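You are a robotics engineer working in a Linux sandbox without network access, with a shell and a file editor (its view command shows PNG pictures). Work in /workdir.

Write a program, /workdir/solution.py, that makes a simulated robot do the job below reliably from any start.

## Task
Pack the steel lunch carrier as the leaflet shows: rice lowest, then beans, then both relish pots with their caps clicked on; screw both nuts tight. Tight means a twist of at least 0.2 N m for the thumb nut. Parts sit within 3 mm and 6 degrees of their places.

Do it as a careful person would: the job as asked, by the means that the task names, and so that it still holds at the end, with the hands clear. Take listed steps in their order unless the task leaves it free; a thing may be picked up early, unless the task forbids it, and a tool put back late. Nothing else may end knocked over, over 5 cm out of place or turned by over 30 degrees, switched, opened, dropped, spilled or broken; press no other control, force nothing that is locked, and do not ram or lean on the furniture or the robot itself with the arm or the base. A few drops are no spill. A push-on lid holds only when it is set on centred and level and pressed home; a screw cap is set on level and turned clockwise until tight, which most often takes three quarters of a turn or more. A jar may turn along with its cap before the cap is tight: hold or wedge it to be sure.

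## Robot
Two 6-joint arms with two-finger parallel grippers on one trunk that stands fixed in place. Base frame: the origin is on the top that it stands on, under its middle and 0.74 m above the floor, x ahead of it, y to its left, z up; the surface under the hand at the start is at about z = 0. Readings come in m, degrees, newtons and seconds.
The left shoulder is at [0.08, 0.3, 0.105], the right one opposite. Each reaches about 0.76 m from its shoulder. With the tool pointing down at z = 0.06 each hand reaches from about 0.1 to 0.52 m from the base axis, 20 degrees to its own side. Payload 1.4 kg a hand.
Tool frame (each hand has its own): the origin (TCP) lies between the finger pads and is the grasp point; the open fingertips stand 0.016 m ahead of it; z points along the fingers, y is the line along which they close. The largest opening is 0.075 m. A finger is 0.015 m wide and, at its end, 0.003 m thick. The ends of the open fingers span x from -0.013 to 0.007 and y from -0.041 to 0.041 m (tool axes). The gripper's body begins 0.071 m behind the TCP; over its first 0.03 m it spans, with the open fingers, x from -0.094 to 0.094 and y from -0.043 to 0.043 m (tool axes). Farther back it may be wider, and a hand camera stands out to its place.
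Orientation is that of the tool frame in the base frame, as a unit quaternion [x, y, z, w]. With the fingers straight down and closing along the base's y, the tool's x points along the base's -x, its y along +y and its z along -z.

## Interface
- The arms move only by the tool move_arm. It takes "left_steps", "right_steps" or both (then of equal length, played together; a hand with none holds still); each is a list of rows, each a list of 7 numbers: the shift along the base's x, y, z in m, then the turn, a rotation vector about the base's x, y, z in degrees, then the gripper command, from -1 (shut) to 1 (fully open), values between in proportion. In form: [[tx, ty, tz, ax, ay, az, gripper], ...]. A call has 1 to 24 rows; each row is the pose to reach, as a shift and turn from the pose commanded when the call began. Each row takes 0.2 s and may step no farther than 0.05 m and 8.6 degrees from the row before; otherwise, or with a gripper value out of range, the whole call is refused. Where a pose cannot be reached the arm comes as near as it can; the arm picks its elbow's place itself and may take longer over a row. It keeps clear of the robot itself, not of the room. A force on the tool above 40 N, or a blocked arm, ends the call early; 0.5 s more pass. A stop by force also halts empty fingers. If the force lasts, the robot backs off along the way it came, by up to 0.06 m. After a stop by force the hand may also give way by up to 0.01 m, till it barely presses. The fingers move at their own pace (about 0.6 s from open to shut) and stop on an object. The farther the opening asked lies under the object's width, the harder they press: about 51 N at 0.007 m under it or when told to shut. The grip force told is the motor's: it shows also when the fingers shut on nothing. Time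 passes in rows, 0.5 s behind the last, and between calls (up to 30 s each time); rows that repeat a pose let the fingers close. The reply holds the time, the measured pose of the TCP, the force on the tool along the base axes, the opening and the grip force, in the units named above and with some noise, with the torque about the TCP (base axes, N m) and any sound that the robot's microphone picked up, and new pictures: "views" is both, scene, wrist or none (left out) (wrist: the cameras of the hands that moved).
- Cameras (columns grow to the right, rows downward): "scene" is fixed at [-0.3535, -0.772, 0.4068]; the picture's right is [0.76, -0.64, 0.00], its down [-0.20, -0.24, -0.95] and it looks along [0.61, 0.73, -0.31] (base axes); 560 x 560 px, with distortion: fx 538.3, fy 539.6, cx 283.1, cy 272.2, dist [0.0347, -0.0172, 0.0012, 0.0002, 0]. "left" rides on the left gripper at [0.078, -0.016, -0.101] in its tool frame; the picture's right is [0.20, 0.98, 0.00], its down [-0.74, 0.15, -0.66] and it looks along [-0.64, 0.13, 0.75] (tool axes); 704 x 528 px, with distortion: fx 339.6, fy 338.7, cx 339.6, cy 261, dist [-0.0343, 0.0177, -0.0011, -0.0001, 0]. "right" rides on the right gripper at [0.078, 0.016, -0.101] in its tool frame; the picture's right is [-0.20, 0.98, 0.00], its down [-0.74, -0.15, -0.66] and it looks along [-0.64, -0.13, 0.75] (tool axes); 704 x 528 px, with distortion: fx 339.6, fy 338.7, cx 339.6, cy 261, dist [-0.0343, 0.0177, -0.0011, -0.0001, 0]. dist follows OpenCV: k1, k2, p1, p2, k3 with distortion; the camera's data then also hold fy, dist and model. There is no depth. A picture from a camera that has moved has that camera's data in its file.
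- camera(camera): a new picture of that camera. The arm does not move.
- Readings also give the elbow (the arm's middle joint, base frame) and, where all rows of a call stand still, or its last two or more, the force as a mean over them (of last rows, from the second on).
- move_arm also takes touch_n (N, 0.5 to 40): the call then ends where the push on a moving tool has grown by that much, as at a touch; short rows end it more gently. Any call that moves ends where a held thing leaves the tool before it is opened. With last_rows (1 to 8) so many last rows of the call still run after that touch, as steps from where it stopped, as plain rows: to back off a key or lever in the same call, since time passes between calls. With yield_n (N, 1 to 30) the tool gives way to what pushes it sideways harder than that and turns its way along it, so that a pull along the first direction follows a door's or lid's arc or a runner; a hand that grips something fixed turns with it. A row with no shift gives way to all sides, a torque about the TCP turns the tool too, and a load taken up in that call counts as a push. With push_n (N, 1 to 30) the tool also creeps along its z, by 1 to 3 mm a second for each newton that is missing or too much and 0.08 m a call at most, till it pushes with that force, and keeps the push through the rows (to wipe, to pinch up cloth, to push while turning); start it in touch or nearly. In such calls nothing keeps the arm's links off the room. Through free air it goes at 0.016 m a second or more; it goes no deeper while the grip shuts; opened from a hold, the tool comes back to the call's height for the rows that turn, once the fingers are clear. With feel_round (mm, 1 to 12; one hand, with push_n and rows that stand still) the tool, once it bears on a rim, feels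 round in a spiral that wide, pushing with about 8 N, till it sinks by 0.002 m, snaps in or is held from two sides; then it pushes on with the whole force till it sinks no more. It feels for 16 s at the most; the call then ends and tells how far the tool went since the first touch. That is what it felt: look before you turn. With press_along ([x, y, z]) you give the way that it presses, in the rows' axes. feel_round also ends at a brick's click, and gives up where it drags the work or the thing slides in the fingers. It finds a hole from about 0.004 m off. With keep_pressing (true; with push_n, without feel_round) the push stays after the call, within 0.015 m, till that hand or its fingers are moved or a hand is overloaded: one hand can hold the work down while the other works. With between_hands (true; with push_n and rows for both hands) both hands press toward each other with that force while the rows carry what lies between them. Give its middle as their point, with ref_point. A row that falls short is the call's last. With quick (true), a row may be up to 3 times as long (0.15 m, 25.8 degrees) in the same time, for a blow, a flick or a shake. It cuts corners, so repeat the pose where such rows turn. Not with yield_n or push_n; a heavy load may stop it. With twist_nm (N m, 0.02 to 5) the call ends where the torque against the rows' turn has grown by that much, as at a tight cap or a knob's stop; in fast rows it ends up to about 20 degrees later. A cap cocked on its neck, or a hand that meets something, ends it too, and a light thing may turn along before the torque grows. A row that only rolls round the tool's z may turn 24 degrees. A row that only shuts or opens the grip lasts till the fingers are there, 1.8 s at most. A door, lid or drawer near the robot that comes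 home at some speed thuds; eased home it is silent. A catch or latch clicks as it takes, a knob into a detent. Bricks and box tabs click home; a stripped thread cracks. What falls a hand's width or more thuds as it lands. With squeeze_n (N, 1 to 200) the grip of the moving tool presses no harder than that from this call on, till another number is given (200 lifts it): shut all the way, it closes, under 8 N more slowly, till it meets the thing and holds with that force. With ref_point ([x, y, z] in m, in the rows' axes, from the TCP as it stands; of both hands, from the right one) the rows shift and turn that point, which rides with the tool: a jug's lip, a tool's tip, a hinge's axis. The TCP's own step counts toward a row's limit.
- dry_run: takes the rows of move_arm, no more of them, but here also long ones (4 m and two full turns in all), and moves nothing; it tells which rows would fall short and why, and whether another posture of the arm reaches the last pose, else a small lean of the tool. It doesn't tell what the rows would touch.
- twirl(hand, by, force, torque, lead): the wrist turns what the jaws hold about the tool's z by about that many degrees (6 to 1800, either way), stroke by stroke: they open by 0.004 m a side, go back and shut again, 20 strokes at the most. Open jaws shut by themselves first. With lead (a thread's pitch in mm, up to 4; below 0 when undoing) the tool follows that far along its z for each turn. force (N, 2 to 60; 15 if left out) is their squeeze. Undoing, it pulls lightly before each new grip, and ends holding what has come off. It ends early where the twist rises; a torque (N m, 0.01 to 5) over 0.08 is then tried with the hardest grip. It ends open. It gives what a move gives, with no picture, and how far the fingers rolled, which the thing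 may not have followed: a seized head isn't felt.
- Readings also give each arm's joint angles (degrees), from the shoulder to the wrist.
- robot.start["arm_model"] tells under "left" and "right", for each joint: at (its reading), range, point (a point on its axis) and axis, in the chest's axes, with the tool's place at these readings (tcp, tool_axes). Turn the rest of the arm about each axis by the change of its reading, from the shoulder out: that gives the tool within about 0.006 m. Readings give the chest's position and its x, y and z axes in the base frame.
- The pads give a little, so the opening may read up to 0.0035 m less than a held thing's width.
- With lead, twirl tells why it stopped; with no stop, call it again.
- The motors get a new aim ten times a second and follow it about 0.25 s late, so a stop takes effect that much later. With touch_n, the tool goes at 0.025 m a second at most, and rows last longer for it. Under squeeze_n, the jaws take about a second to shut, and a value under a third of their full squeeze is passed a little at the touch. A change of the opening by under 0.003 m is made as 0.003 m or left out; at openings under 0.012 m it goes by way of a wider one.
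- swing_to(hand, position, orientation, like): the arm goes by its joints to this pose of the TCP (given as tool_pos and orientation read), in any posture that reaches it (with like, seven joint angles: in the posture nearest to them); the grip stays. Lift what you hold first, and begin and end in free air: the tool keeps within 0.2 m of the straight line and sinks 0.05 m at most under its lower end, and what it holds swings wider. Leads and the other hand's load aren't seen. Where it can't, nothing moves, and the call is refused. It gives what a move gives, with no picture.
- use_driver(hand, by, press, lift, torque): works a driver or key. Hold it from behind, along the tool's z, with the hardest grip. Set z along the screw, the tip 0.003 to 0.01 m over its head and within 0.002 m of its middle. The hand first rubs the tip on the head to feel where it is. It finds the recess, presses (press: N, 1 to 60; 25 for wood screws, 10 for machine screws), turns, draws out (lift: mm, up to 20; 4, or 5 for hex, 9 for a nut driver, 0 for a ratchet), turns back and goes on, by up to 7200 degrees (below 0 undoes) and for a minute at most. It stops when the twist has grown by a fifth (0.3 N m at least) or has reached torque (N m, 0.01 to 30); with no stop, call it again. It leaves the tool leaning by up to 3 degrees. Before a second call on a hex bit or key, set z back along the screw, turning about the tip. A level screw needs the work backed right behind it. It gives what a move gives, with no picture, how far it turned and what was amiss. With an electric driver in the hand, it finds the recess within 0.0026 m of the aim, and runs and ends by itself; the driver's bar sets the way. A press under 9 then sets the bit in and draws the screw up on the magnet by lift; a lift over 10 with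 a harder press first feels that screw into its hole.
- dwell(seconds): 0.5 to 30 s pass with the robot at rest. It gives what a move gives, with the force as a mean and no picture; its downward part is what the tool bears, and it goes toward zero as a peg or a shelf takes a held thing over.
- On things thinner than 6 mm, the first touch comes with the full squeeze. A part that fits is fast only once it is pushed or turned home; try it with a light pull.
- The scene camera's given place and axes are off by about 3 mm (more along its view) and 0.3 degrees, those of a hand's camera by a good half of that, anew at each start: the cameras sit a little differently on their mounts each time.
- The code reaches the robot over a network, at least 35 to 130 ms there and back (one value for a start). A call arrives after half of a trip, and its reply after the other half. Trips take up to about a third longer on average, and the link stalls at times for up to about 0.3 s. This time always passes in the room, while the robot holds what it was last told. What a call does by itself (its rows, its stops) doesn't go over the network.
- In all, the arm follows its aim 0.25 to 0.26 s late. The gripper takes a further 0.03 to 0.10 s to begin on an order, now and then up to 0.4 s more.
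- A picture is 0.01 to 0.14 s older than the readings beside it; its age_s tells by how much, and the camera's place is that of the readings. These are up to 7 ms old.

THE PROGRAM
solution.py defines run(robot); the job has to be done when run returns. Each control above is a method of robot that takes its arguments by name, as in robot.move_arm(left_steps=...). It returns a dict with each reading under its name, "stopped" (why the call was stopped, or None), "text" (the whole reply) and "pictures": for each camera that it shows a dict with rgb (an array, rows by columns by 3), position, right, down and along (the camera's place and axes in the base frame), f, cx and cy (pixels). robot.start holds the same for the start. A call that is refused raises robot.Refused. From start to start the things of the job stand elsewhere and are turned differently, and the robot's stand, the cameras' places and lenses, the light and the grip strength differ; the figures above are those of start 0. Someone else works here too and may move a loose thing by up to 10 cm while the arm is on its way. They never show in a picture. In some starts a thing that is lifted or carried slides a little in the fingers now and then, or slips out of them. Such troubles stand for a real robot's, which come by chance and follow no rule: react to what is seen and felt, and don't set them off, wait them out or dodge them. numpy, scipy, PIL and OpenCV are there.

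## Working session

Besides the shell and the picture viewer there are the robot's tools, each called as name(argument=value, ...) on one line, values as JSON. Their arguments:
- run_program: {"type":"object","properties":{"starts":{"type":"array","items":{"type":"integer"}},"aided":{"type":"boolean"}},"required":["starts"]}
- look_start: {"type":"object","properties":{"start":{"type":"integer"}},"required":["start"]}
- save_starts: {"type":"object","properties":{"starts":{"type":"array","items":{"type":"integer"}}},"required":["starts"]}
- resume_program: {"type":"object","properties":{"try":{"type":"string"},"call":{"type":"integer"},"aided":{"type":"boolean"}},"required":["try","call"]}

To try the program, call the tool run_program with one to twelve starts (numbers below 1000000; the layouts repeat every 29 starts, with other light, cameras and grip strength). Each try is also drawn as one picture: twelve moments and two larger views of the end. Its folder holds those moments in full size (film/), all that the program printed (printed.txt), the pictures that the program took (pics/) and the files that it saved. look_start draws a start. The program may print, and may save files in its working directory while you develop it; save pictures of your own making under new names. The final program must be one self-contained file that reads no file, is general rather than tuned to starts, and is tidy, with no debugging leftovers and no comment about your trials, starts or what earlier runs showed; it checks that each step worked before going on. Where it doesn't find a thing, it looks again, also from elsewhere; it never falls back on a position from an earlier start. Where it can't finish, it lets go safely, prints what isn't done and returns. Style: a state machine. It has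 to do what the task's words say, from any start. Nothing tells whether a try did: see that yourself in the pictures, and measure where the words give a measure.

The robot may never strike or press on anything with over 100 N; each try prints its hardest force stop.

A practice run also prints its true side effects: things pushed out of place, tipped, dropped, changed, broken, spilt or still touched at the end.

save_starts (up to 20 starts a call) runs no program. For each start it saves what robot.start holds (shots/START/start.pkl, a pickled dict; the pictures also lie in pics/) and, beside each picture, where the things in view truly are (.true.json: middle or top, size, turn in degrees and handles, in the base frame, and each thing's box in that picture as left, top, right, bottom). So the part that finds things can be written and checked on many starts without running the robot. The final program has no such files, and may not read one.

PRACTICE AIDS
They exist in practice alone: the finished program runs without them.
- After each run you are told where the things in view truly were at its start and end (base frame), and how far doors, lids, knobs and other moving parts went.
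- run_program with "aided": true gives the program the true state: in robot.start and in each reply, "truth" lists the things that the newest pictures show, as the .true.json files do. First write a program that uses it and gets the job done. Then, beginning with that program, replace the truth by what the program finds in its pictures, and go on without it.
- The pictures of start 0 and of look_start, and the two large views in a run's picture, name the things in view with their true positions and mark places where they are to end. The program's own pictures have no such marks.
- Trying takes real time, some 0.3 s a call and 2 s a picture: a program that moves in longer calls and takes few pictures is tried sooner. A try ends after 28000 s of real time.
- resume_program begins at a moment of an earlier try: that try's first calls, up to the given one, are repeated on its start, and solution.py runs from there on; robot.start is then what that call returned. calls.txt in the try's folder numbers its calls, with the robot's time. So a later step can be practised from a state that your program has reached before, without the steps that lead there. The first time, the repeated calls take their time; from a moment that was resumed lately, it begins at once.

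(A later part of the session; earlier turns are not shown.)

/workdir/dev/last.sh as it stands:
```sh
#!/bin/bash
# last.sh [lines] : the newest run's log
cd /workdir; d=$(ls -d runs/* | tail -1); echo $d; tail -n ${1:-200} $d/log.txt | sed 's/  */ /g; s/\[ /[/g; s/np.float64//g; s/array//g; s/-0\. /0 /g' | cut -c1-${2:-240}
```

```bash
cd /workdir/dev; ./last.sh 500 120 | grep -v '^>\|dry_run\| base\|stroke\|== state' | awk '/^ carrier /{c++; if(c%2==0) next} {print}' | head -170
```

```text
runs/033_start3
 suited [(5.5, 20), (5.5, 16), (5.5, 24), (5.5, 12)]
 grasp thumb nut 8.93 [217.75 -400.07 8.01] pitch 20.0 yaw -47.4
 loose 0.85 [-0.01 1.16 0. 0 0. 0.06] [0. -0.29 -0.18 -0.03 -0.01 -0.01]
 shut 25.6 29.9 [0.18 0.61 -0.13 0.06 0.13 0.12]
 load [0.97, 1.0] 2 [0.42 -0.61 -0.17 0.47 0.45 0 ] 25.6
 carry 0
 load [1.06, 1.0] 2 [-0.02 0.01 -0.01 -0.03 0.01 0 ] 25.6
 carrier 0.62 478 [0.09 0.24 0.01] [-0.42 -1.12 -1.49 0.45 0.34 0.05] n=478 on=0.64 off=0.16
 set [-0.33 -0.11 0.04]
 down 0 [0.18 -0.91 -0.97] [1. 2.7 3.1]
 run down (125, 0) 162.0 15
 carrier 0.6 440 [0.06 0.11 0.07] [-0.28 -0.51 -0.07 0.05 -0.05 -0.2 ] n=440 on=0.61 off=0.14
 PLACED right thumb nut [0.92, 0.79, 0.23] [-0.96 -0.44 -0.13 -0.05 0 0 ] ('TRUE', ([64. , -0.8, 156. ]), 30, 0)
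===== tightening of the right thumb nut
 carrier 0.57 528 [-0.04 0.15 -0.01] [0.18 -0.71 -2.1 0.51 0.33 0.02] n=528 on=0.58 off=0.14
 nut 0.81 [0.8 -1.73 -0.52 0. 0. 0 ] (125, 0)
 shut 25.6 28.5 [0.49 -0.04 -0.05 0.09 -0.32 -0.02]
 twist 0 4 True [-0.13 -0.14 -0.04 0 0.06 0.5 ] 0.05 25.6
 twist 4 24 True [-0.68 -0.59 -0.21 -0.27 0.32 0.72] 0.0 25.6
 twist 28 24 True [-1.71 -0.74 -0.26 0 0.4 -0.02] 0.05 25.6
 twist 52 24 True [-2.47 -0.34 -0.31 -0.18 0.91 -0.14] 0.05 25.6
 twist 76 24 True [-2.93 0.48 -0.07 0.18 1.05 0.38] 0.02 25.6
 twist 100 24 True [-3.11 1.59 -0.38 0.55 0.89 0.17] 0.06 25.6
 twist 124 24 True [-0.85 -1.04 -0.33 -0.23 0.42 0.28] 0.04 25.6
 twist 148 24 True [-1.73 -1.28 -0.27 0.01 0.46 -0.03] 0.07 25.6
 twist 172 24 True [-2.54 -0.76 -0.27 -0.12 0.76 -0.12] 0.05 25.6
 twist 196 24 True [-3.03 0.06 -0.34 0.11 0.91 0.37] 0.07 25.6
 twist 220 24 True [-3.52 1.26 -0.4 0.48 1.05 0.2 ] 0.05 25.6
 twist 244 24 True [-0.97 -0.62 -0.32 -0.15 0.31 0.43] 0.06 25.6
 twist 268 24 True [-1.49 -0.96 -0.52 -0.46 0.71 1.1 ] 0.07 25.6
 twist 292 24 True [-2.79 -0.95 -0.5 -0.37 0.53 1.39] 0.18 25.6
 twist 316 24 True [-3.35 -0.36 -0.65 -0.34 0.91 2.3 ] 0.26 25.2
 twist 340 4 True [-3.46 -0.29 -0.57 -0.3 0.94 1.95] 0.24 25.2
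 twist 344 4 True [-3.42 -0.17 -0.52 0.02 0.76 2.23] 0.32 25.2
 twist 348 4 True [-3.94 0.02 -0.56 -0.34 0.91 2.21] 0.32 25.2
 twist 352 4 True [-3.75 -0.09 -0.74 -0.19 1.01 2.9 ] 0.32 25.2
 twist 356 4 True [-3.79 0.15 -0.68 -0.01 0.95 2.72] 0.38 25.2
 # 619 move_arm stopped in row 3 (right hand): the torque grew by the amount asked; the commanded pose is now the measur
 twist 360 4 False [-0.68 -1. 0.24 -0.02 -0.21 2.82] -0.07 25.6
 # 620 move_arm stopped in row 3 (right hand): the torque grew by the amount asked; the commanded pose is now the measur
 twist 364 4 False [-0.78 -1.11 0.29 -0.03 -0.15 2.92] 0.01 25.6
 # 621 move_arm stopped in row 3 (right hand): the torque grew by the amount asked; the commanded pose is now the measur
 twist 368 4 False [-0.81 -1.32 0.3 -0.1 -0.32 2.6 ] -0.06 25.6
 twist 372 4 True [-0.88 -1.75 0.22 -0.23 -0.44 2.11] 0.24 25.6
 twist 376 4 True [-0.93 -2.24 0.31 -0.45 -0.39 3.09] 0.44 25.6
 carrier 0.61 578 [-0.46 -0.25 -0.61] [2.12 1.17 -1.69 0.39 0.31 1.1 ] n=578 on=0.62 off=0.15
 PLACED tightening of the right thumb nut [0.89, 0.77, 0.19] [0.49 -1.2 -0.6 0.08 0.07 0. ] ('TRUE', ([63.9, 0.2, 155. ]
===== tightening of the left thumb nut
 carrier 0.36 150 [0.24 -0.02 -0.24] [-1.09 0.11 -0.73 1.07 -0.2 0.56] n=150 on=0.37 off=0.08
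 nut 0.77 [0.45 -0.12 -0.01 0. 0. 0 ] (130, 5)
 shut 25.6 29.7 [0.04 -0.11 0.95 0.39 -0.26 0.16]
 twist 0 4 True [-0.04 -0.16 0.09 0.05 -0.34 0.44] 0.08 25.6
 twist 4 24 True [-0.22 -0.53 0.48 0.25 -0.1 0.44] 0.1 25.2
 twist 28 24 True [-0.54 -0.28 0.27 0.38 0.22 0.47] 0.02 25.2
 twist 52 24 True [-0.88 -0.39 -0.01 0.25 0.44 0.24] 0.12 25.2
 twist 76 24 True [-0.88 -0.17 -0.08 0.31 0.39 0.05] 0.1 25.2
 twist 100 24 True [-0.65 0.16 0.06 0.52 0.32 0.53] 0.12 25.2
 twist 124 24 True [-0.33 -0.19 1.55 0.31 -0.3 0.87] 0.18 25.2
 twist 148 24 True [-0.52 -0.28 1.54 0.11 -0.03 0.81] 0.21 25.2
 twist 172 4 True [-0.55 -0.25 1.64 0.18 0.02 0.86] 0.17 25.2
 twist 176 24 True [-0.62 -0.23 1.61 0.31 0.04 0.98] 0.21 25.2
 twist 200 4 True [-0.56 -0.26 1.57 0.28 0.06 1.21] 0.23 25.2
 twist 204 4 True [-0.64 0.01 1.68 0.31 0.12 0.98] 0.19 25.2
 twist 208 4 True [-0.61 -0.05 1.73 0.25 0.13 0.77] 0.2 25.2
 twist 212 4 True [-0.31 -0.28 1.62 0.1 0.32 0.98] 0.2 25.2
 twist 216 4 True [-0.36 -0.15 1.65 0.19 0.17 1.15] 0.27 25.2
 twist 220 4 True [-0.64 0.12 1.56 0.38 0.28 1.12] 0.24 25.2
 twist 224 4 True [-0.59 0.08 1.6 0.52 0.23 0.99] 0.25 25.2
 twist 228 4 True [-0.58 0.16 1.56 0.59 0.24 1.25] 0.2 25.2
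 twist 232 4 True [-0.86 0.31 1.48 0.56 0.43 1.4 ] 0.2 25.2
 twist 236 4 True [-0.8 0.36 1.54 0.55 0.26 1.1 ] 0.22 25.2
 twist 240 4 True [-0.22 -0.51 0.92 0.02 -0.08 1.34] 0.21 25.6
 twist 244 4 True [-0.13 -0.28 0.88 0.21 -0.14 1.45] 0.29 25.2
 twist 248 4 True [-0.32 -0.2 1.03 0.35 -0.12 1.18] 0.21 25.2
 twist 252 4 True [-0.36 -0.46 0.97 0 -0.05 1.69] 0.24 25.2
 twist 256 4 True [-0.46 -0.52 0.99 0.06 -0.07 1.66] 0.3 25.2
 twist 260 4 True [-0.42 -0.26 0.89 0.22 0.02 1.51] 0.3 25.2
 twist 264 4 True [-0.39 -0.36 1.04 0.27 -0.12 1.75] 0.33 25.2
 twist 268 4 True [-0.15 -0.5 0.85 0.17 -0.11 2.05] 0.41 25.2
 twist 272 4 True [-0.06 -0.48 0.69 0.04 -0.16 2.19] 0.38 25.2
 twist 276 4 True [-0.14 -0.55 0.91 0 -0.1 2.25] 0.35 25.2
 twist 280 4 True [-0.35 -0.54 1.06 -0.1 0.03 2.42] 0.41 25.2
 twist 284 4 True [-0.34 -0.63 1.04 -0.21 0.23 2.75] 0.43 25.2
 carrier 0.41 149 [0.02 -0.02 -0.15] [-0.08 0.1 1.32 0.17 -0.07 0.33] n=149 on=0.43 off=0.07
 PLACED tightening of the left thumb nut [0.76, 0.85, 0.81] [-0.16 -3.23 2.38 -0.65 0.27 -0.14] ('TRUE', ([-63.6, -0.1, 
TROUBLE the tightening of the left thumb nut does not sit in its place 680
 carrier 0.35 172 [0.24 0.19 -0.24] [-1.12 -0.87 -0.43 0.95 -0.02 0.61] n=172 on=0.36 off=0.08
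 nut 0.83 [0.41 -0.11 -0.1 0. 0. 0. ] (130, 5)
 shut 25.9 30.3 [0.31 -0.17 -0.52 0.25 -0.01 0. ]
 # 687 move_arm stopped in row 3 (right hand): the torque grew by the amount asked; the commanded pose is now the measur
 twist 0 4 False [-0.12 0.07 -0.25 0.48 -0.52 2.72] -0.11 25.9
 # 688 move_arm stopped in row 3 (right hand): the torque grew by the amount asked; the commanded pose is now the measur
 twist 4 4 False [0.48 -0.26 -0.21 0.14 -0.57 3.05] -0.03 25.9
 # 689 move_arm stopped in row 3 (right hand): the torque grew by the amount asked; the commanded pose is now the measur
 twist 8 4 False [0.21 -0.23 -0.24 0.06 -0.61 2.8 ] -0.06 25.9
 # 690 move_arm stopped in row 3 (right hand): the torque grew by the amount asked; the commanded pose is now the measur
 twist 12 4 False [0.47 -0.41 -0.33 -0.12 -0.57 2.96] -0.03 25.9
 twist 16 4 True [0.05 -0.2 -0.19 0.24 -0.42 2.55] 0.32 25.6
 twist 20 4 True [-0.06 -0.64 0.06 -0.11 -0.67 1.71] 0.29 25.6
 twist 24 4 True [-0.24 -1.01 0.08 -0.01 -0.47 2.13] 0.42 25.2
 twist 28 4 True [-0.49 -0.84 -0.16 0.23 -0.67 2.3 ] 0.37 25.2
 twist 32 4 True [-0.18 -1.14 -0.17 0.15 -0.76 2.63] 0.5 25.2
 carrier 0.46 159 [0.11 -0.13 -0.19] [-0.52 0.59 -0.67 0.62 -0.59 0.43] n=159 on=0.49 off=0.12
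 PLACED tightening of the left thumb nut [0.76, 0.81, 0.16] [0.62 -2.54 1.7 -0.27 -0.6 -0.26] ('TRUE', ([-63.6, -0.1, 15
===== second tightening of the right thumb nut
 carrier 0.59 537 [-0.08 -0.04 -0.11] [0.35 0.17 -1.08 0.33 0.15 0.21] n=537 on=0.60 off=0.14
 nut 0.81 [0.25 -1.42 -0.38 0. 0. 0 ] (125, 0)
 shut 25.6 29.6 [0.03 -0.11 -0.17 0.21 -0.03 0.21]
 # 708 move_arm stopped in row 3 (right hand): the torque grew by the amount asked; the commanded pose is now the measur
 twist 0 4 False [0.43 0.2 0.17 0.07 -0.36 3.6 ] -0.07 25.2
 # 709 move_arm stopped in row 3 (right hand): the torque grew by the amount asked; the commanded pose is now the measur
 twist 4 4 False [0.7 0.03 -0.23 0.07 -0.46 3.66] -0.07 25.2
 # 710 move_arm stopped in row 3 (right hand): the torque grew by the amount asked; the commanded pose is now the measur
 twist 8 4 False [0.78 0.05 -0.3 0.21 -0.55 3.54] -0.07 25.2
 # 711 move_arm stopped in row 3 (right hand): the torque grew by the amount asked; the commanded pose is now the measur
 twist 12 4 False [0.98 -0.08 -0.3 0.03 -0.7 3.46] 0.01 25.2
 # 712 move_arm stopped in row 3 (right hand): the torque grew by the amount asked; the commanded pose is now the measur
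 twist 16 4 False [0.92 -0.07 -0.33 0.09 -0.74 3.73] -0.02 25.2
 # 713 move_arm stopped in row 3 (right hand): the torque grew by the amount asked; the commanded pose is now the measur
 twist 20 4 False [0.82 -0.01 -0.31 -0.01 -0.66 3.86] -0.1 25.2
 # 714 move_arm stopped in row 3 (right hand): the torque grew by the amount asked; the commanded pose is now the measur
 twist 24 4 False [0.7 0.05 -0.31 0.23 -0.8 3.53] 0.03 25.6
 # 715 move_arm stopped in row 3 (right hand): the torque grew by the amount asked; the commanded pose is now the measur
 twist 28 4 False [0.33 0.3 -0.39 0.19 -0.61 4.03] -0.04 25.2
 # 716 move_arm stopped in row 3 (right hand): the torque grew by the amount asked; the commanded pose is now the measur
 twist 32 4 False [0.63 0.22 -0.32 0.2 -0.78 3.71] 0.02 25.6
 # 717 move_arm stopped in row 3 (right hand): the torque grew by the amount asked; the commanded pose is now the measur
 twist 36 4 False [0.55 0.1 -0.42 0.17 -0.74 3.81] 0.06 25.6
 # 718 move_arm stopped in row 3 (right hand): the torque grew by the amount asked; the commanded pose is now the measur
 twist 40 4 False [0.49 0.13 -0.43 0.18 -0.73 3.96] -0.03 25.6
 # 719 move_arm stopped in row 3 (right hand): the torque grew by the amount asked; the commanded pose is now the measur
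 twist 44 4 False [-0.06 -0.04 -0.51 -0.09 -0.86 3.58] 0.02 25.6
 # 720 move_arm stopped in row 3 (right hand): the torque grew by the amount asked; the commanded pose is now the measur
 twist 48 4 False [-0.44 0.28 -0.55 0.05 -0.77 3.91] 0.01 25.6
 # 721 move_arm stopped in row 3 (right hand): the torque grew by the amount asked; the commanded pose is now the measur
 twist 52 4 False [-0.38 0.24 -0.55 0.01 -0.76 3.79] 0.05 25.6
 # 722 move_arm stopped in row 3 (right hand): the torque grew by the amount asked; the commanded pose is now the measur
 twist 56 4 False [-0.43 0.17 -0.55 0.02 -0.74 3.96] -0.01 25.6
 # 723 move_arm stopped in row 3 (right hand): the torque grew by the amount asked; the commanded pose is now the measur
 twist 60 4 False [-0.04 -0.1 -0.58 0.03 -0.9 3.71] 0.01 25.6
 # 724 move_arm stopped in row 3 (right hand): the torque grew by the amount asked; the commanded pose is now the measur
 twist 64 4 False [-0.38 0.16 -0.5 0.07 -0.76 3.73] -0.04 25.6
 # 725 move_arm stopped in row 3 (right hand): the torque grew by the amount asked; the commanded pose is now the measur
 twist 68 4 False [-0.97 0.51 -0.52 0.19 -0.54 3.99] 0.03 25.6
 # 726 move_arm stopped in row 3 (right hand): the torque grew by the amount asked; the commanded pose is now the measur
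 twist 72 4 False [-0.94 0.49 -0.52 0.17 -0.54 3.9 ] 0.03 25.6
 # 727 move_arm stopped in row 3 (right hand): the torque grew by the amount asked; the commanded pose is now the measur
 twist 76 4 False [-0.94 0.49 -0.52 0.17 -0.54 4. ] 0.0 25.6
 # 728 move_arm stopped in row 3 (right hand): the torque grew by the amount asked; the commanded pose is now the measur
 twist 80 4 False [-0.98 0.45 -0.52 0.16 -0.52 3.82] 0.03 25.6
 # 729 move_arm stopped in row 3 (right hand): the torque grew by the amount asked; the commanded pose is now the measur
 twist 84 4 False [-0.99 0.41 -0.62 0.16 -0.52 3.97] 0.04 25.6
 # 730 move_arm stopped in row 3 (right hand): the torque grew by the amount asked; the commanded pose is now the measur
 twist 88 4 False [-0.98 0.45 -0.52 0.16 -0.52 4.03] 0.12 25.6
 # 731 move_arm stopped in row 3 (right hand): the torque grew by the amount asked; the commanded pose is now the measur
 twist 92 4 False [-0.96 0.38 -0.62 0.14 -0.49 3.77] 0.05 25.6
 # 732 move_arm stopped in row 3 (right hand): the torque grew by the amount asked; the commanded pose is now the measur
 twist 96 4 False [-0.96 0.39 -0.6 0.11 -0.32 4.03] -0.02 25.6
 # 733 move_arm stopped in row 3 (right hand): the torque grew by the amount asked; the commanded pose is now the measur
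 twist 100 4 False [-1.24 0.66 -0.67 0.35 -0.33 3.81] -0.05 25.6
 # 734 move_arm stopped in row 3 (right hand): the torque grew by the amount asked; the commanded pose is now the measur
 twist 104 4 False [-0.75 0.62 -0.54 0.19 -0.38 3.77] -0.05 25.6
 # 735 move_arm stopped in row 3 (right hand): the torque grew by the amount asked; the commanded pose is now the measur
 twist 108 4 False [-0.65 0.54 -0.51 0.29 -0.57 3.64] 0.02 25.6
 # 736 move_arm stopped in row 3 (right hand): the torque grew by the amount asked; the commanded pose is now the measur
 twist 112 4 False [-0.96 0.7 -0.55 0.13 -0.33 3.93] -0.04 25.6
 # 737 move_arm stopped in row 3 (right hand): the torque grew by the amount asked; the commanded pose is now the measur
 twist 116 4 False [-0.97 0.66 -0.45 0.13 -0.33 3.97] 0.0 25.6
 # 738 move_arm stopped in row 3 (right hand): the torque grew by the amount asked; the commanded pose is now the measur
```

```bash
cd /workdir; ls; ls dev dev/src; wc -l dev/src/*.py; cat dev/build.sh; cat dev/last.sh; ls runs | tail -5
```

```text
__pycache__
dev
pics
runs
shots
solution.py
start0
dev:
ba1.py
ba2.py
build.sh
em.py
hull.py
kin.py
last.sh
lib0.py
mont.py
off.py
poses_006_start1.pkl
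poses_006_start9.pkl
rec.py
sfm.py
shapefit.py
src
t_survey.py
v0.py
v1.py
v2.py
x1.py
x10.py
x2.py
x3.py
x4.py
x5.py
x6.py
x7.py
x8.py
x9.py

dev/src:
a_geometry.py
b_shapes.py
c_vision.py
d_arm.py
e_survey.py
f_world.py
g_grips.py
h_hands.py
i_packer.py
  196 dev/src/a_geometry.py
  199 dev/src/b_shapes.py
  250 dev/src/c_vision.py
  254 dev/src/d_arm.py
   72 dev/src/e_survey.py
  106 dev/src/f_world.py
  100 dev/src/g_grips.py
  182 dev/src/h_hands.py
  431 dev/src/i_packer.py
 1790 total
#!/bin/bash
# build.sh [dev files...]: solution.py from the sources, then any dev files
cd /workdir/dev; cat src/*.py "$@" > ../solution.py; python3 -m py_compile ../solution.py && wc -l ../solution.py
#!/bin/bash
# last.sh [lines] : the newest run's log
cd /workdir; d=$(ls -d runs/* | tail -1); echo $d; tail -n ${1:-200} $d/log.txt | sed 's/  */ /g; s/\[ /[/g; s/np.float64//g; s/array//g; s/-0\. /0 /g' | cut -c1-${2:-240}
029_start3
030_start3
031_start3
032_start3
033_start3
```

```bash
cd /workdir/dev; cat src/i_packer.py
```

```text
# ---------------------------------------------------------------- the job

@dataclass(eq=False)
class Step:
    """One part to pack, at a spot on what an earlier step packed (or on the frame).

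    It begins to fit in at the height entry above its spot, with the points given by tips,
    and is brought there at the height over. A step that tightens names the step that set its nut on.
    """

    name: str
    side: str
    part: Part
    spot: tuple
    entry: float = 0.0
    over: float = 0.0
    on: "Step" = None
    tips: tuple = ((0, 0, 0),)
    tightens: "Step" = None
    thing: Thing = None
    done: bool = False


def leaflet():
    """The steps in the leaflet's order. One nut alone would lever the bar up, so both are run down before either is tightened."""
    def tin(part, level):
        z = PLATE_TOP + level * TIER
        return Step(part.name, "left", part, (0, 0, z), ROD_TOP - EAR_BOTTOM - z, ROD_TOP + 15 - z,
                    tips=[(side * ROD_X, 0, EAR_BOTTOM) for side in SIDES])

    def lid(step):
        return Step(f"lid of the {step.name}", "left", LID, (0, 0, LID_SEAT), 9, max(ROD_TOP + 15 - step.spot[2] - LID_SEAT, 30), step)

    rice, beans, relish = (tin(part, level) for level, part in enumerate(TINS))
    places = dict(zip(("left", "right"), SIDES))
    pots = [Step(f"{name} relish pot", "right", POT, (side * SEAT_X, 0, SEAT_TOP), 3, 55, relish) for name, side in places.items()]
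    caps = [Step(f"cap of the {pot.name}", "right", CAP, (0, 0, CAP_SEAT), 7, 38, pot) for pot in pots]
    bar = Step(BAR.name, "right", BAR, (0, 0, BAR_SEAT), ROD_TOP - BAR_SEAT, 33, tips=[(side * ROD_X, 0, 0) for side in SIDES])
    nuts = [Step(f"{name} thumb nut", "right", NUT, (side * ROD_X, 0, THREAD_START), 7, 21) for name, side in places.items()]
    twists = [Step(f"{word} of the {nut.name}", "right", NUT, (*nut.spot[:2], NUT_SEAT), tightens=nut)
              for word in ("tightening", "second tightening") for nut in nuts[::-1]]
    cutlery = [Step(part.name, "right", part, (side * SOCKET_X, SOCKET_Y, PLATE_TOP), SOCKET_TOP - PLATE_TOP, 55)
               for part, side in zip((SPOON, FORK), SIDES)]
    return [rice, lid(rice), beans, lid(beans), relish, *pots, *caps, lid(relish), bar, *nuts, *twists, *cutlery]


class Packer(Hands):
    """The state machine: each state does its part, checks it, and returns the next state."""

    RESTS = {"left": ((250, 290, 170), -10, 10), "right": ((240, -330, 195), -10, 15)}
    MOST_TROUBLES = 10
    SIDESTEPS = ((0, 0, 0), (0, 0, 0), (1.3, 0, 0), (-1.3, 0, 0), (0, 1.3, 0), (0, -1.3, 0))
    NUT_GAP, STIFF, TIGHT = 1.0, 0.18, 0.42

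    def __init__(self, robot):
        super().__init__(robot)
        self.robot, self.steps, self.step, self.arm = robot, leaflet(), None, self.right
        self.hand = self.origin = self.aside = self.spot = self.arc = None
        self.troubles, self.jams, self.failed = 0, 0, []

    def run(self, state):
        while state:
            say('>', state.__name__, self.robot.n)  #D
            try:
                state = state()
            except (Trouble, self.robot.Refused) as trouble:
                state = self.recover(trouble, state)

    def recover(self, trouble, state):
        """The state that mends a trouble."""
        print(f"{self.step.name if self.step else 'survey'}: {trouble}")
        say('TROUBLE', trouble, self.robot.n)  #D
        self.troubles += 1
        if state in (self.give_up, self.finish):
            return self.finish if state == self.give_up else self.report
        if self.troubles > self.MOST_TROUBLES or state == self.seek:
            return self.give_up
        if self.step is None:
            return self.survey_all
        if isinstance(trouble, Lost):
            return self.seek
        if isinstance(trouble, CarrierLost):
            return self.seek_carrier
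        if isinstance(trouble, Stuck):
            return self.back_off
        if state in (self.pick, self.grasp_nut) and not self.arm.load:
            self.failed.append(self.step.thing.pose @ self.hand)
        return self.start_over

    # ---- helpers

    @property
    def base(self):
        return self.step.on.thing if self.step.on else self.frame

    @property
    def seat(self):
        """The pose at which the step's thing is to end."""
        return self.base.pose @ self.spot

    def goal(self, height=0.0):
        """The hand's pose with the load this high above its seat; after a jam, a little to one side."""
        sidestep = self.SIDESTEPS[self.jams % len(self.SIDESTEPS)]
        return shifted(self.seat, Z * height + sidestep) @ inverse(self.arm.hold)

    def misses(self, height):
        return self.arm.miss(self.goal(height), place(self.arm.hold, self.step.tips))

    def near_seat(self, *but):
        """The obstacles round the step's seat."""
        return self.obstacles(*but, {CAP: self.base, NUT: self.frame}.get(self.step.part))

    def at_seat(self, thing):
        return norm((thing.at - self.seat[:3, 3])[:2]) < 12

    def rest(self, arm):
        self.go(arm, arm.leaned(hand_pose(*self.RESTS[arm.side])))

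    def see_packed(self):
        """Whether the step's thing shows at or just above its seat."""
        thing, fits = self.step.thing, []
        last = thing.pose
        thing.pose, thing.outline = self.seat, thing.part.outline
        view = self.see_carrier(self.arm, self.base)
        for height, spread, bonus in ((0, leeway(1.5, 1, 1, 0.3), 0.08), (0, leeway(4, 4, 4, 4), 0), (6, leeway(4, 4, 4, 4), 0)):
            thing.expect(raised(self.seat, height), spread)
            fits.append((fit_alone(view, thing, self.NEARING[1:]) + bonus, thing.pose))
        quality, thing.pose = max(fits, key=lambda option: option[0])
        say('  PLACED', self.step.name, [round(float(q), 2) for q, _ in fits], between(self.seat, thing.pose) * D6, truth(self, thing)); drawn(view, [thing], f'q{self.robot.n}')  #D
        if quality < 0.4:
            thing.pose = last
        return quality >= 0.4

    # ---- states: the survey and the choice of a step

    def survey_all(self):
        self.forget(self.troubles)
        self.survey_board()
        self.survey_frame(self.left)
        self.rest(self.left)
        self.go(self.right, self.right.leaned(hand_pose((380, -290, 190), 0, 15)))
        self.survey_tray()
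        self.survey_frame(self.right)
        return self.next_step

    def next_step(self):
        checkpoint(self)  #D
        step = next((step for step in self.steps if not step.done), None)
        if step is None:
            return self.finish
        say('=====', step.name)  #D
        self.step, self.spot = step, pose(step.spot)
        self.troubles, self.jams, self.failed = 0, 0, []
        if step.tightens:
            step.thing = step.tightens.thing
        return self.start_over

    def start_over(self):
        """Get the step's arm ready with an empty hand, and the other one out of its way."""
        arm = getattr(self, self.step.side)
        if arm is not self.arm:
            self.rest(self.arm)
        self.arm = arm
        if arm.load:
            return self.release if self.at_seat(arm.load) and self.misses(0)[:, 2].mean() < 4 else self.put_back
        return self.grasp_nut if self.step.part is NUT and self.step.thing in self.packed else self.choose

    # ---- states: taking a thing

    def choose(self):
        """Choose the thing and the grip; a thing that cannot be gripped well where it stands is moved first."""
        step, arm = self.step, self.arm
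        things = [step.thing] if step.thing else [t for t in self.things if t.part is step.part and t not in self.packed]
        hands = suited_hands(arm, step.part, self.seat, self.near_seat(*things), (0, min(step.entry + 15, step.over)))
        grasp, self.aside = first_grasp(arm, things, hands, self.obstacles, self.failed), None
        if grasp is None and hands:
            grasp = first_grasp(arm, things, GRIPS[step.part].hands(UPRIGHT_PITCHES), self.obstacles, self.failed)
            self.aside = grasp and self.free_spot(arm, grasp[0], (grasp[1], hands[0]))
        if grasp is None:
            self.failed.clear()
            raise Trouble(f"the {step.name} cannot be gripped")
        step.thing, self.hand = grasp
        return self.pick

    def pick(self):
        arm, thing, grip = self.arm, self.step.thing, GRIPS[self.step.part]
        arm.opening = grip.opening
        self.go(arm, raised(thing.pose @ self.hand, 30))
        self.see_loose(arm, thing)
        self.take(arm, thing, self.hand)
        if self.at_seat(thing):
            self.lift(arm, max(self.seat[2, 3] + self.step.entry + 12 - thing.at[2], 10))
            self.origin = None
        else:
            self.origin = thing.pose
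            self.lift(arm, grip.lift)
        return self.carry if self.aside is None else self.put_aside

    def put_aside(self):
        self.stand(self.arm, self.aside, self.hand)
        return self.choose

    def put_back(self):
        """Stand the load where it was taken, to grip it anew."""
        arm = self.arm
        if self.at_seat(arm.load):
            self.rise()
        self.stand(arm, self.free_spot(arm, arm.load, [self.hand]) if self.origin is None else self.origin, self.hand)
        return self.choose

    # ---- states: setting it in

    def carry(self):
        """Bring the load over its seat, turned the way that suits the arm best."""
        step, arm = self.step, self.arm
        seat, hand, obstacles = self.base.pose @ pose(step.spot), inverse(arm.hold), self.near_seat(step.thing)
        if step.part is NUT:
            self.arc = widest_arc(arm, seat[:3, 3] + Z * (NUT_SEAT - THREAD_START), hand, obstacles)
            rating, seat = 0, upright(seat[:3, 3], self.arc[0])
        else:
            rating, seat = turns(arm, step.part, seat, hand, obstacles, (0, min(step.entry + 15, step.over)))[0]
        say('  carry', rating)  #D
        if rating < -3:
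            raise Trouble(f"the {step.name} has slid in the fingers")
        self.spot = inverse(self.base.pose) @ seat
        self.go(arm, arm.leaned(self.goal(step.over)))
        self.see_carrier(arm, self.base)
        return self.line_up

    def line_up(self):
        """Take a second look where that shows more, and settle just above where the load fits in."""
        step, arm = self.step, self.arm
        if step.part is BAR:
            above = self.goal(step.over)
            arm.move(above, arm.leaned(shifted(above, 22 * above[:3, 1] * -np.sign(arm.chain.mount[1, 3]) + 20 * np.cross(Z, above[:3, 1]))), step=15)
            self.see_carrier(arm, self.base)
            arm.move(self.goal(step.over - 3), step=12)
        elif step.part in (*TINS, LID):
            arm.move(self.goal(step.entry + 12), step=15)
            self.see_carrier(arm, self.base)
        arm.move(self.goal(step.entry + 4), step=12)
        arm.settle(self.goal(step.entry + 4), 0.6, place(arm.hold, step.tips), 4)
        say('  set', self.misses(step.entry + 4).ravel())  #D
        if norm(self.misses(step.entry + 4)).max() > 3.5:
            raise Stuck(f"something is in the way of the {step.name}")
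        return self.lower

    def lower(self):
        """Let the load down and press it lightly home; the arm's lag tells where it stands on something."""
        step, arm = self.step, self.arm
        arm.heard = ""
        stages = [(step.entry - 12, 3), (step.entry - 32, 6), (8, 12)]
        for height, pace in [stage for stage in stages if 4 < stage[0] <= step.entry - 12]:
            arm.move(self.goal(height), step=pace, touching=True)
            say('  down', height, self.misses(height).ravel(), force(arm))  #D
            if self.misses(height)[:, 2].mean() > 6:
                raise Stuck(f"the {step.name} does not go in")
        arm.move(self.goal(-2), step=3, touching=True)
        for push in (4, 8):
            if self.misses(0)[:, 2].mean() > 2:
                say('  push', self.misses(0).ravel(), force(arm))  #D
                arm.press(-Z * push, place(arm.hold, Z * 8))
        say('  down 0', self.misses(0).ravel(), force(arm))  #D
        if self.misses(0)[:, 2].mean() > 3.5:
            raise Stuck(f"the {step.name} does not go home")
        return {CAP: self.press_cap, NUT: self.run_nut_down}.get(step.part, self.release)

    def rise(self):
        """Draw the load straight up out of its seat."""
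        arm = self.arm
        arm.force = Z * GRIPS[self.step.part].weight
        arm.move(raised(arm.pose, max(self.step.entry + 10 - self.misses(0)[:, 2].mean(), 5)), step=8, touching=True)

    def back_off(self):
        self.rise()
        self.jams += 1
        return {2: self.seek_carrier, 6: self.put_back}.get(self.jams, self.carry)

    def press_cap(self):
        """Press the cap harder and harder until it snaps on."""
        arm = self.arm
        arm.grip(0, squeeze_n=45)
        for push in range(12, 40, 3):
            pressed = arm.press(-Z * push, place(arm.hold, Z * 8))
            say('  press', push, self.misses(0).ravel(), force(arm), arm.width)  #D
            if "snap" in arm.heard or not pressed:
                break
        arm.relax()
        return self.release

    def release(self):
        self.let_go(self.arm)
        if self.step.part in (POT, CAP):
            self.arm.move(self.arm.leaned(raised(self.arm.pose, self.step.over - 20), 1), step=15)
        return self.inspect

    def inspect(self):
        """See that the thing sits in its seat; one that does not is taken up again."""
        step, arm, thing = self.step, self.arm, self.step.thing
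        if not self.see_packed():
            self.go(arm, arm.leaned(turned_about(thing.at, Z * 25 * DEG * np.sign(arm.q[5] * arm.chain.axes[0, 2])) @ raised(arm.pose, 15)))
            if not self.see_packed():
                raise Lost(f"the {step.name} does not show in its place")
        error = between(self.seat, thing.pose)
        if step.part is NUT and thing not in self.packed:
            self.packed.append(thing)
        if norm(error[:2]) > 3 or error[2] > 2.8 or norm(error[3:]) > 5 * DEG:
            raise Trouble(f"the {step.name} does not sit in its place")
        if step.part is CAP and "snap" not in arm.heard:
            raise Trouble(f"the {step.name} has not clicked")
        thing.pose = shifted(self.base.pose @ pose(self.spot[:3, 3]), error[:3] * vec(1, 1, 0) * (step.part in (LID, POT)))
        if thing not in self.packed:
            self.packed.append(thing)
        step.done = True
        return self.next_step

    # ---- states: the nuts

    def grasp_nut(self):
        """Grip a nut that is on its rod, at the beginning of a stroke."""
        arm, nut = self.arm, self.step.thing
        self.hand = GRIPS[NUT].hands()[len(self.failed) % len(GRIPS[NUT].pitches)]
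        self.arc = widest_arc(arm, place(self.frame.pose, (*self.step.spot[:2], NUT_SEAT)), self.hand, self.near_seat(nut))
        arm.opening = GRIPS[NUT].opening
        self.go(arm, arm.leaned(raised(upright(nut.at, self.arc[0]) @ self.hand, 25)))
        view = self.see_carrier(arm, self.frame)
        nut.expect(upright(nut.at, self.arc[0]), leeway(1, 0.5, 0.05, 0.05))
        quality = fit_alone(view, nut, self.NEARING[2:])
        say('  nut', quality, between(nut.expected, nut.pose) * D6, self.arc)  #D
        if quality < 0.8 * NUT.least:
            raise CarrierLost("the nut does not show on its rod")
        self.take(arm, nut, self.hand)
        return self.tighten_nut if self.step.tightens else self.run_nut_down

    def stroke(self, axis, first, last, pace, **options):
        """Swing the hand round a nut's axis, by pace degrees a row."""
        yaws = np.linspace(first, last, int(np.ceil(abs(last - first) / pace)) + 1)[1:]
        hands = [upright(axis, yaw) @ inverse(self.arm.hold) for yaw in (*yaws, last)]
        return self.arm.move(*hands, touching=not self.arm.opening, **options)

    def grip_anew(self, axis, yaw, squeeze):
        self.arm.grip(GRIPS[NUT].opening)
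        self.stroke(axis, yaw, self.arc[0], 5.5)
        self.arm.grip(0, squeeze_n=squeeze)

    def run_nut_down(self):
        """Press the nut into its thread, and turn it down to just above the bar."""
        arm, (first, last) = self.arm, self.arc
        start = min(self.step.thing.at[2] - self.frame.at[2], THREAD_START)
        axis = np.r_[(arm.pose @ arm.hold)[:2, 3], self.frame.at[2] + start]
        degrees = max(start - NUT_SEAT - self.NUT_GAP, 0.1) / THREAD_LEAD * 360
        count = int(np.ceil(degrees / (first - last)))
        last = first - degrees / count
        say('  run down', self.arc, start, count)  #D
        self.spot = pose((*self.step.spot[:2], NUT_SEAT + self.NUT_GAP))
        for number in range(count):
            if number:
                self.grip_anew(axis, last, GRIPS[NUT].squeeze)
            arm.force = -Z * 3 * (number < 2)
            ran = self.stroke(axis, first, last, 5.5, twist_nm=0.2)
            say('   stroke', number, between(upright(axis, last), arm.pose @ arm.hold) * D6, arm.twist, arm.width) if number % 5 == 0 or not ran else 0  #D
            if not ran:
                break
            if arm.force.any():
                arm.relax()
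            axis[2] -= THREAD_LEAD * (first - last) / 360
        return self.release

    def tighten_nut(self):
        """Turn the nut slowly, and by small steps once it grows stiff, until it bears the twist."""
        arm, (first, last) = self.arm, self.arc
        axis = np.r_[(arm.pose @ arm.hold)[:2, 3], self.step.thing.at[2]]
        arm.grip(0, squeeze_n=200)
        yaw, stiff, turned = first, True, 0
        while turned < 4 * 360:
            if yaw - last < 10:
                self.grip_anew(axis, yaw, 200)
                yaw = first
            by = 4 if stiff else min(24, yaw - last)
            ran = self.stroke(axis, yaw, yaw - by, 3, twist_nm=self.TIGHT)
            say('   twist', turned, by, ran, between(upright(axis, yaw - by), arm.pose @ arm.hold) * D6, arm.twist, arm.width)  #D
            if ran and arm.twist > self.TIGHT:
                return self.release
            stiff = not ran or arm.twist > self.STIFF
            yaw = yaw - by if ran else yaw + wrap(yaw_of(arm.pose @ arm.hold) - yaw)
            turned += by
            axis[2] = max(axis[2] - THREAD_LEAD * by / 360, self.seat[2, 3])
        raise Trouble("the nut does not get tight")

    # ---- states: mending and ending

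    def seek(self):
        """Find the step's thing again after it was moved or has left the fingers."""
        arm, thing = self.arm, self.step.thing
        if arm.load:
            thing.pose, arm.load, arm.force = arm.pose @ arm.hold, None, np.zeros(3)
            arm.grip(GRIPS[thing.part].opening)
            arm.move(arm.leaned(raised(arm.pose, 25), 1), step=10)
        thing.outline = thing.part.outline
        if self.at_seat(thing) and self.see_packed():
            return self.inspect
        self.find(arm, thing)
        return self.start_over

    def seek_carrier(self):
        self.find_carrier(self.arm)
        if self.arm.load:
            return self.carry
        if self.step.thing and self.step.thing not in self.packed:
            self.step.thing.pose = self.seat
        return self.start_over

    def give_up(self):
        """Set down what is in the hand."""
        if self.arm.load:
            if self.step.thing in self.packed or self.at_seat(self.arm.load) and self.misses(0)[:, 2].mean() < self.step.entry:
                self.let_go(self.arm)
            else:
                self.put_back()
        return self.finish

    def finish(self):
        self.rest(self.arm)
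        return self.report

    def report(self):
        missing = [step.name for step in self.steps if not step.done]
        print("Not done: " + ", ".join(missing) if missing else "The lunch carrier is packed.")
        say('END', missing)  #D
```

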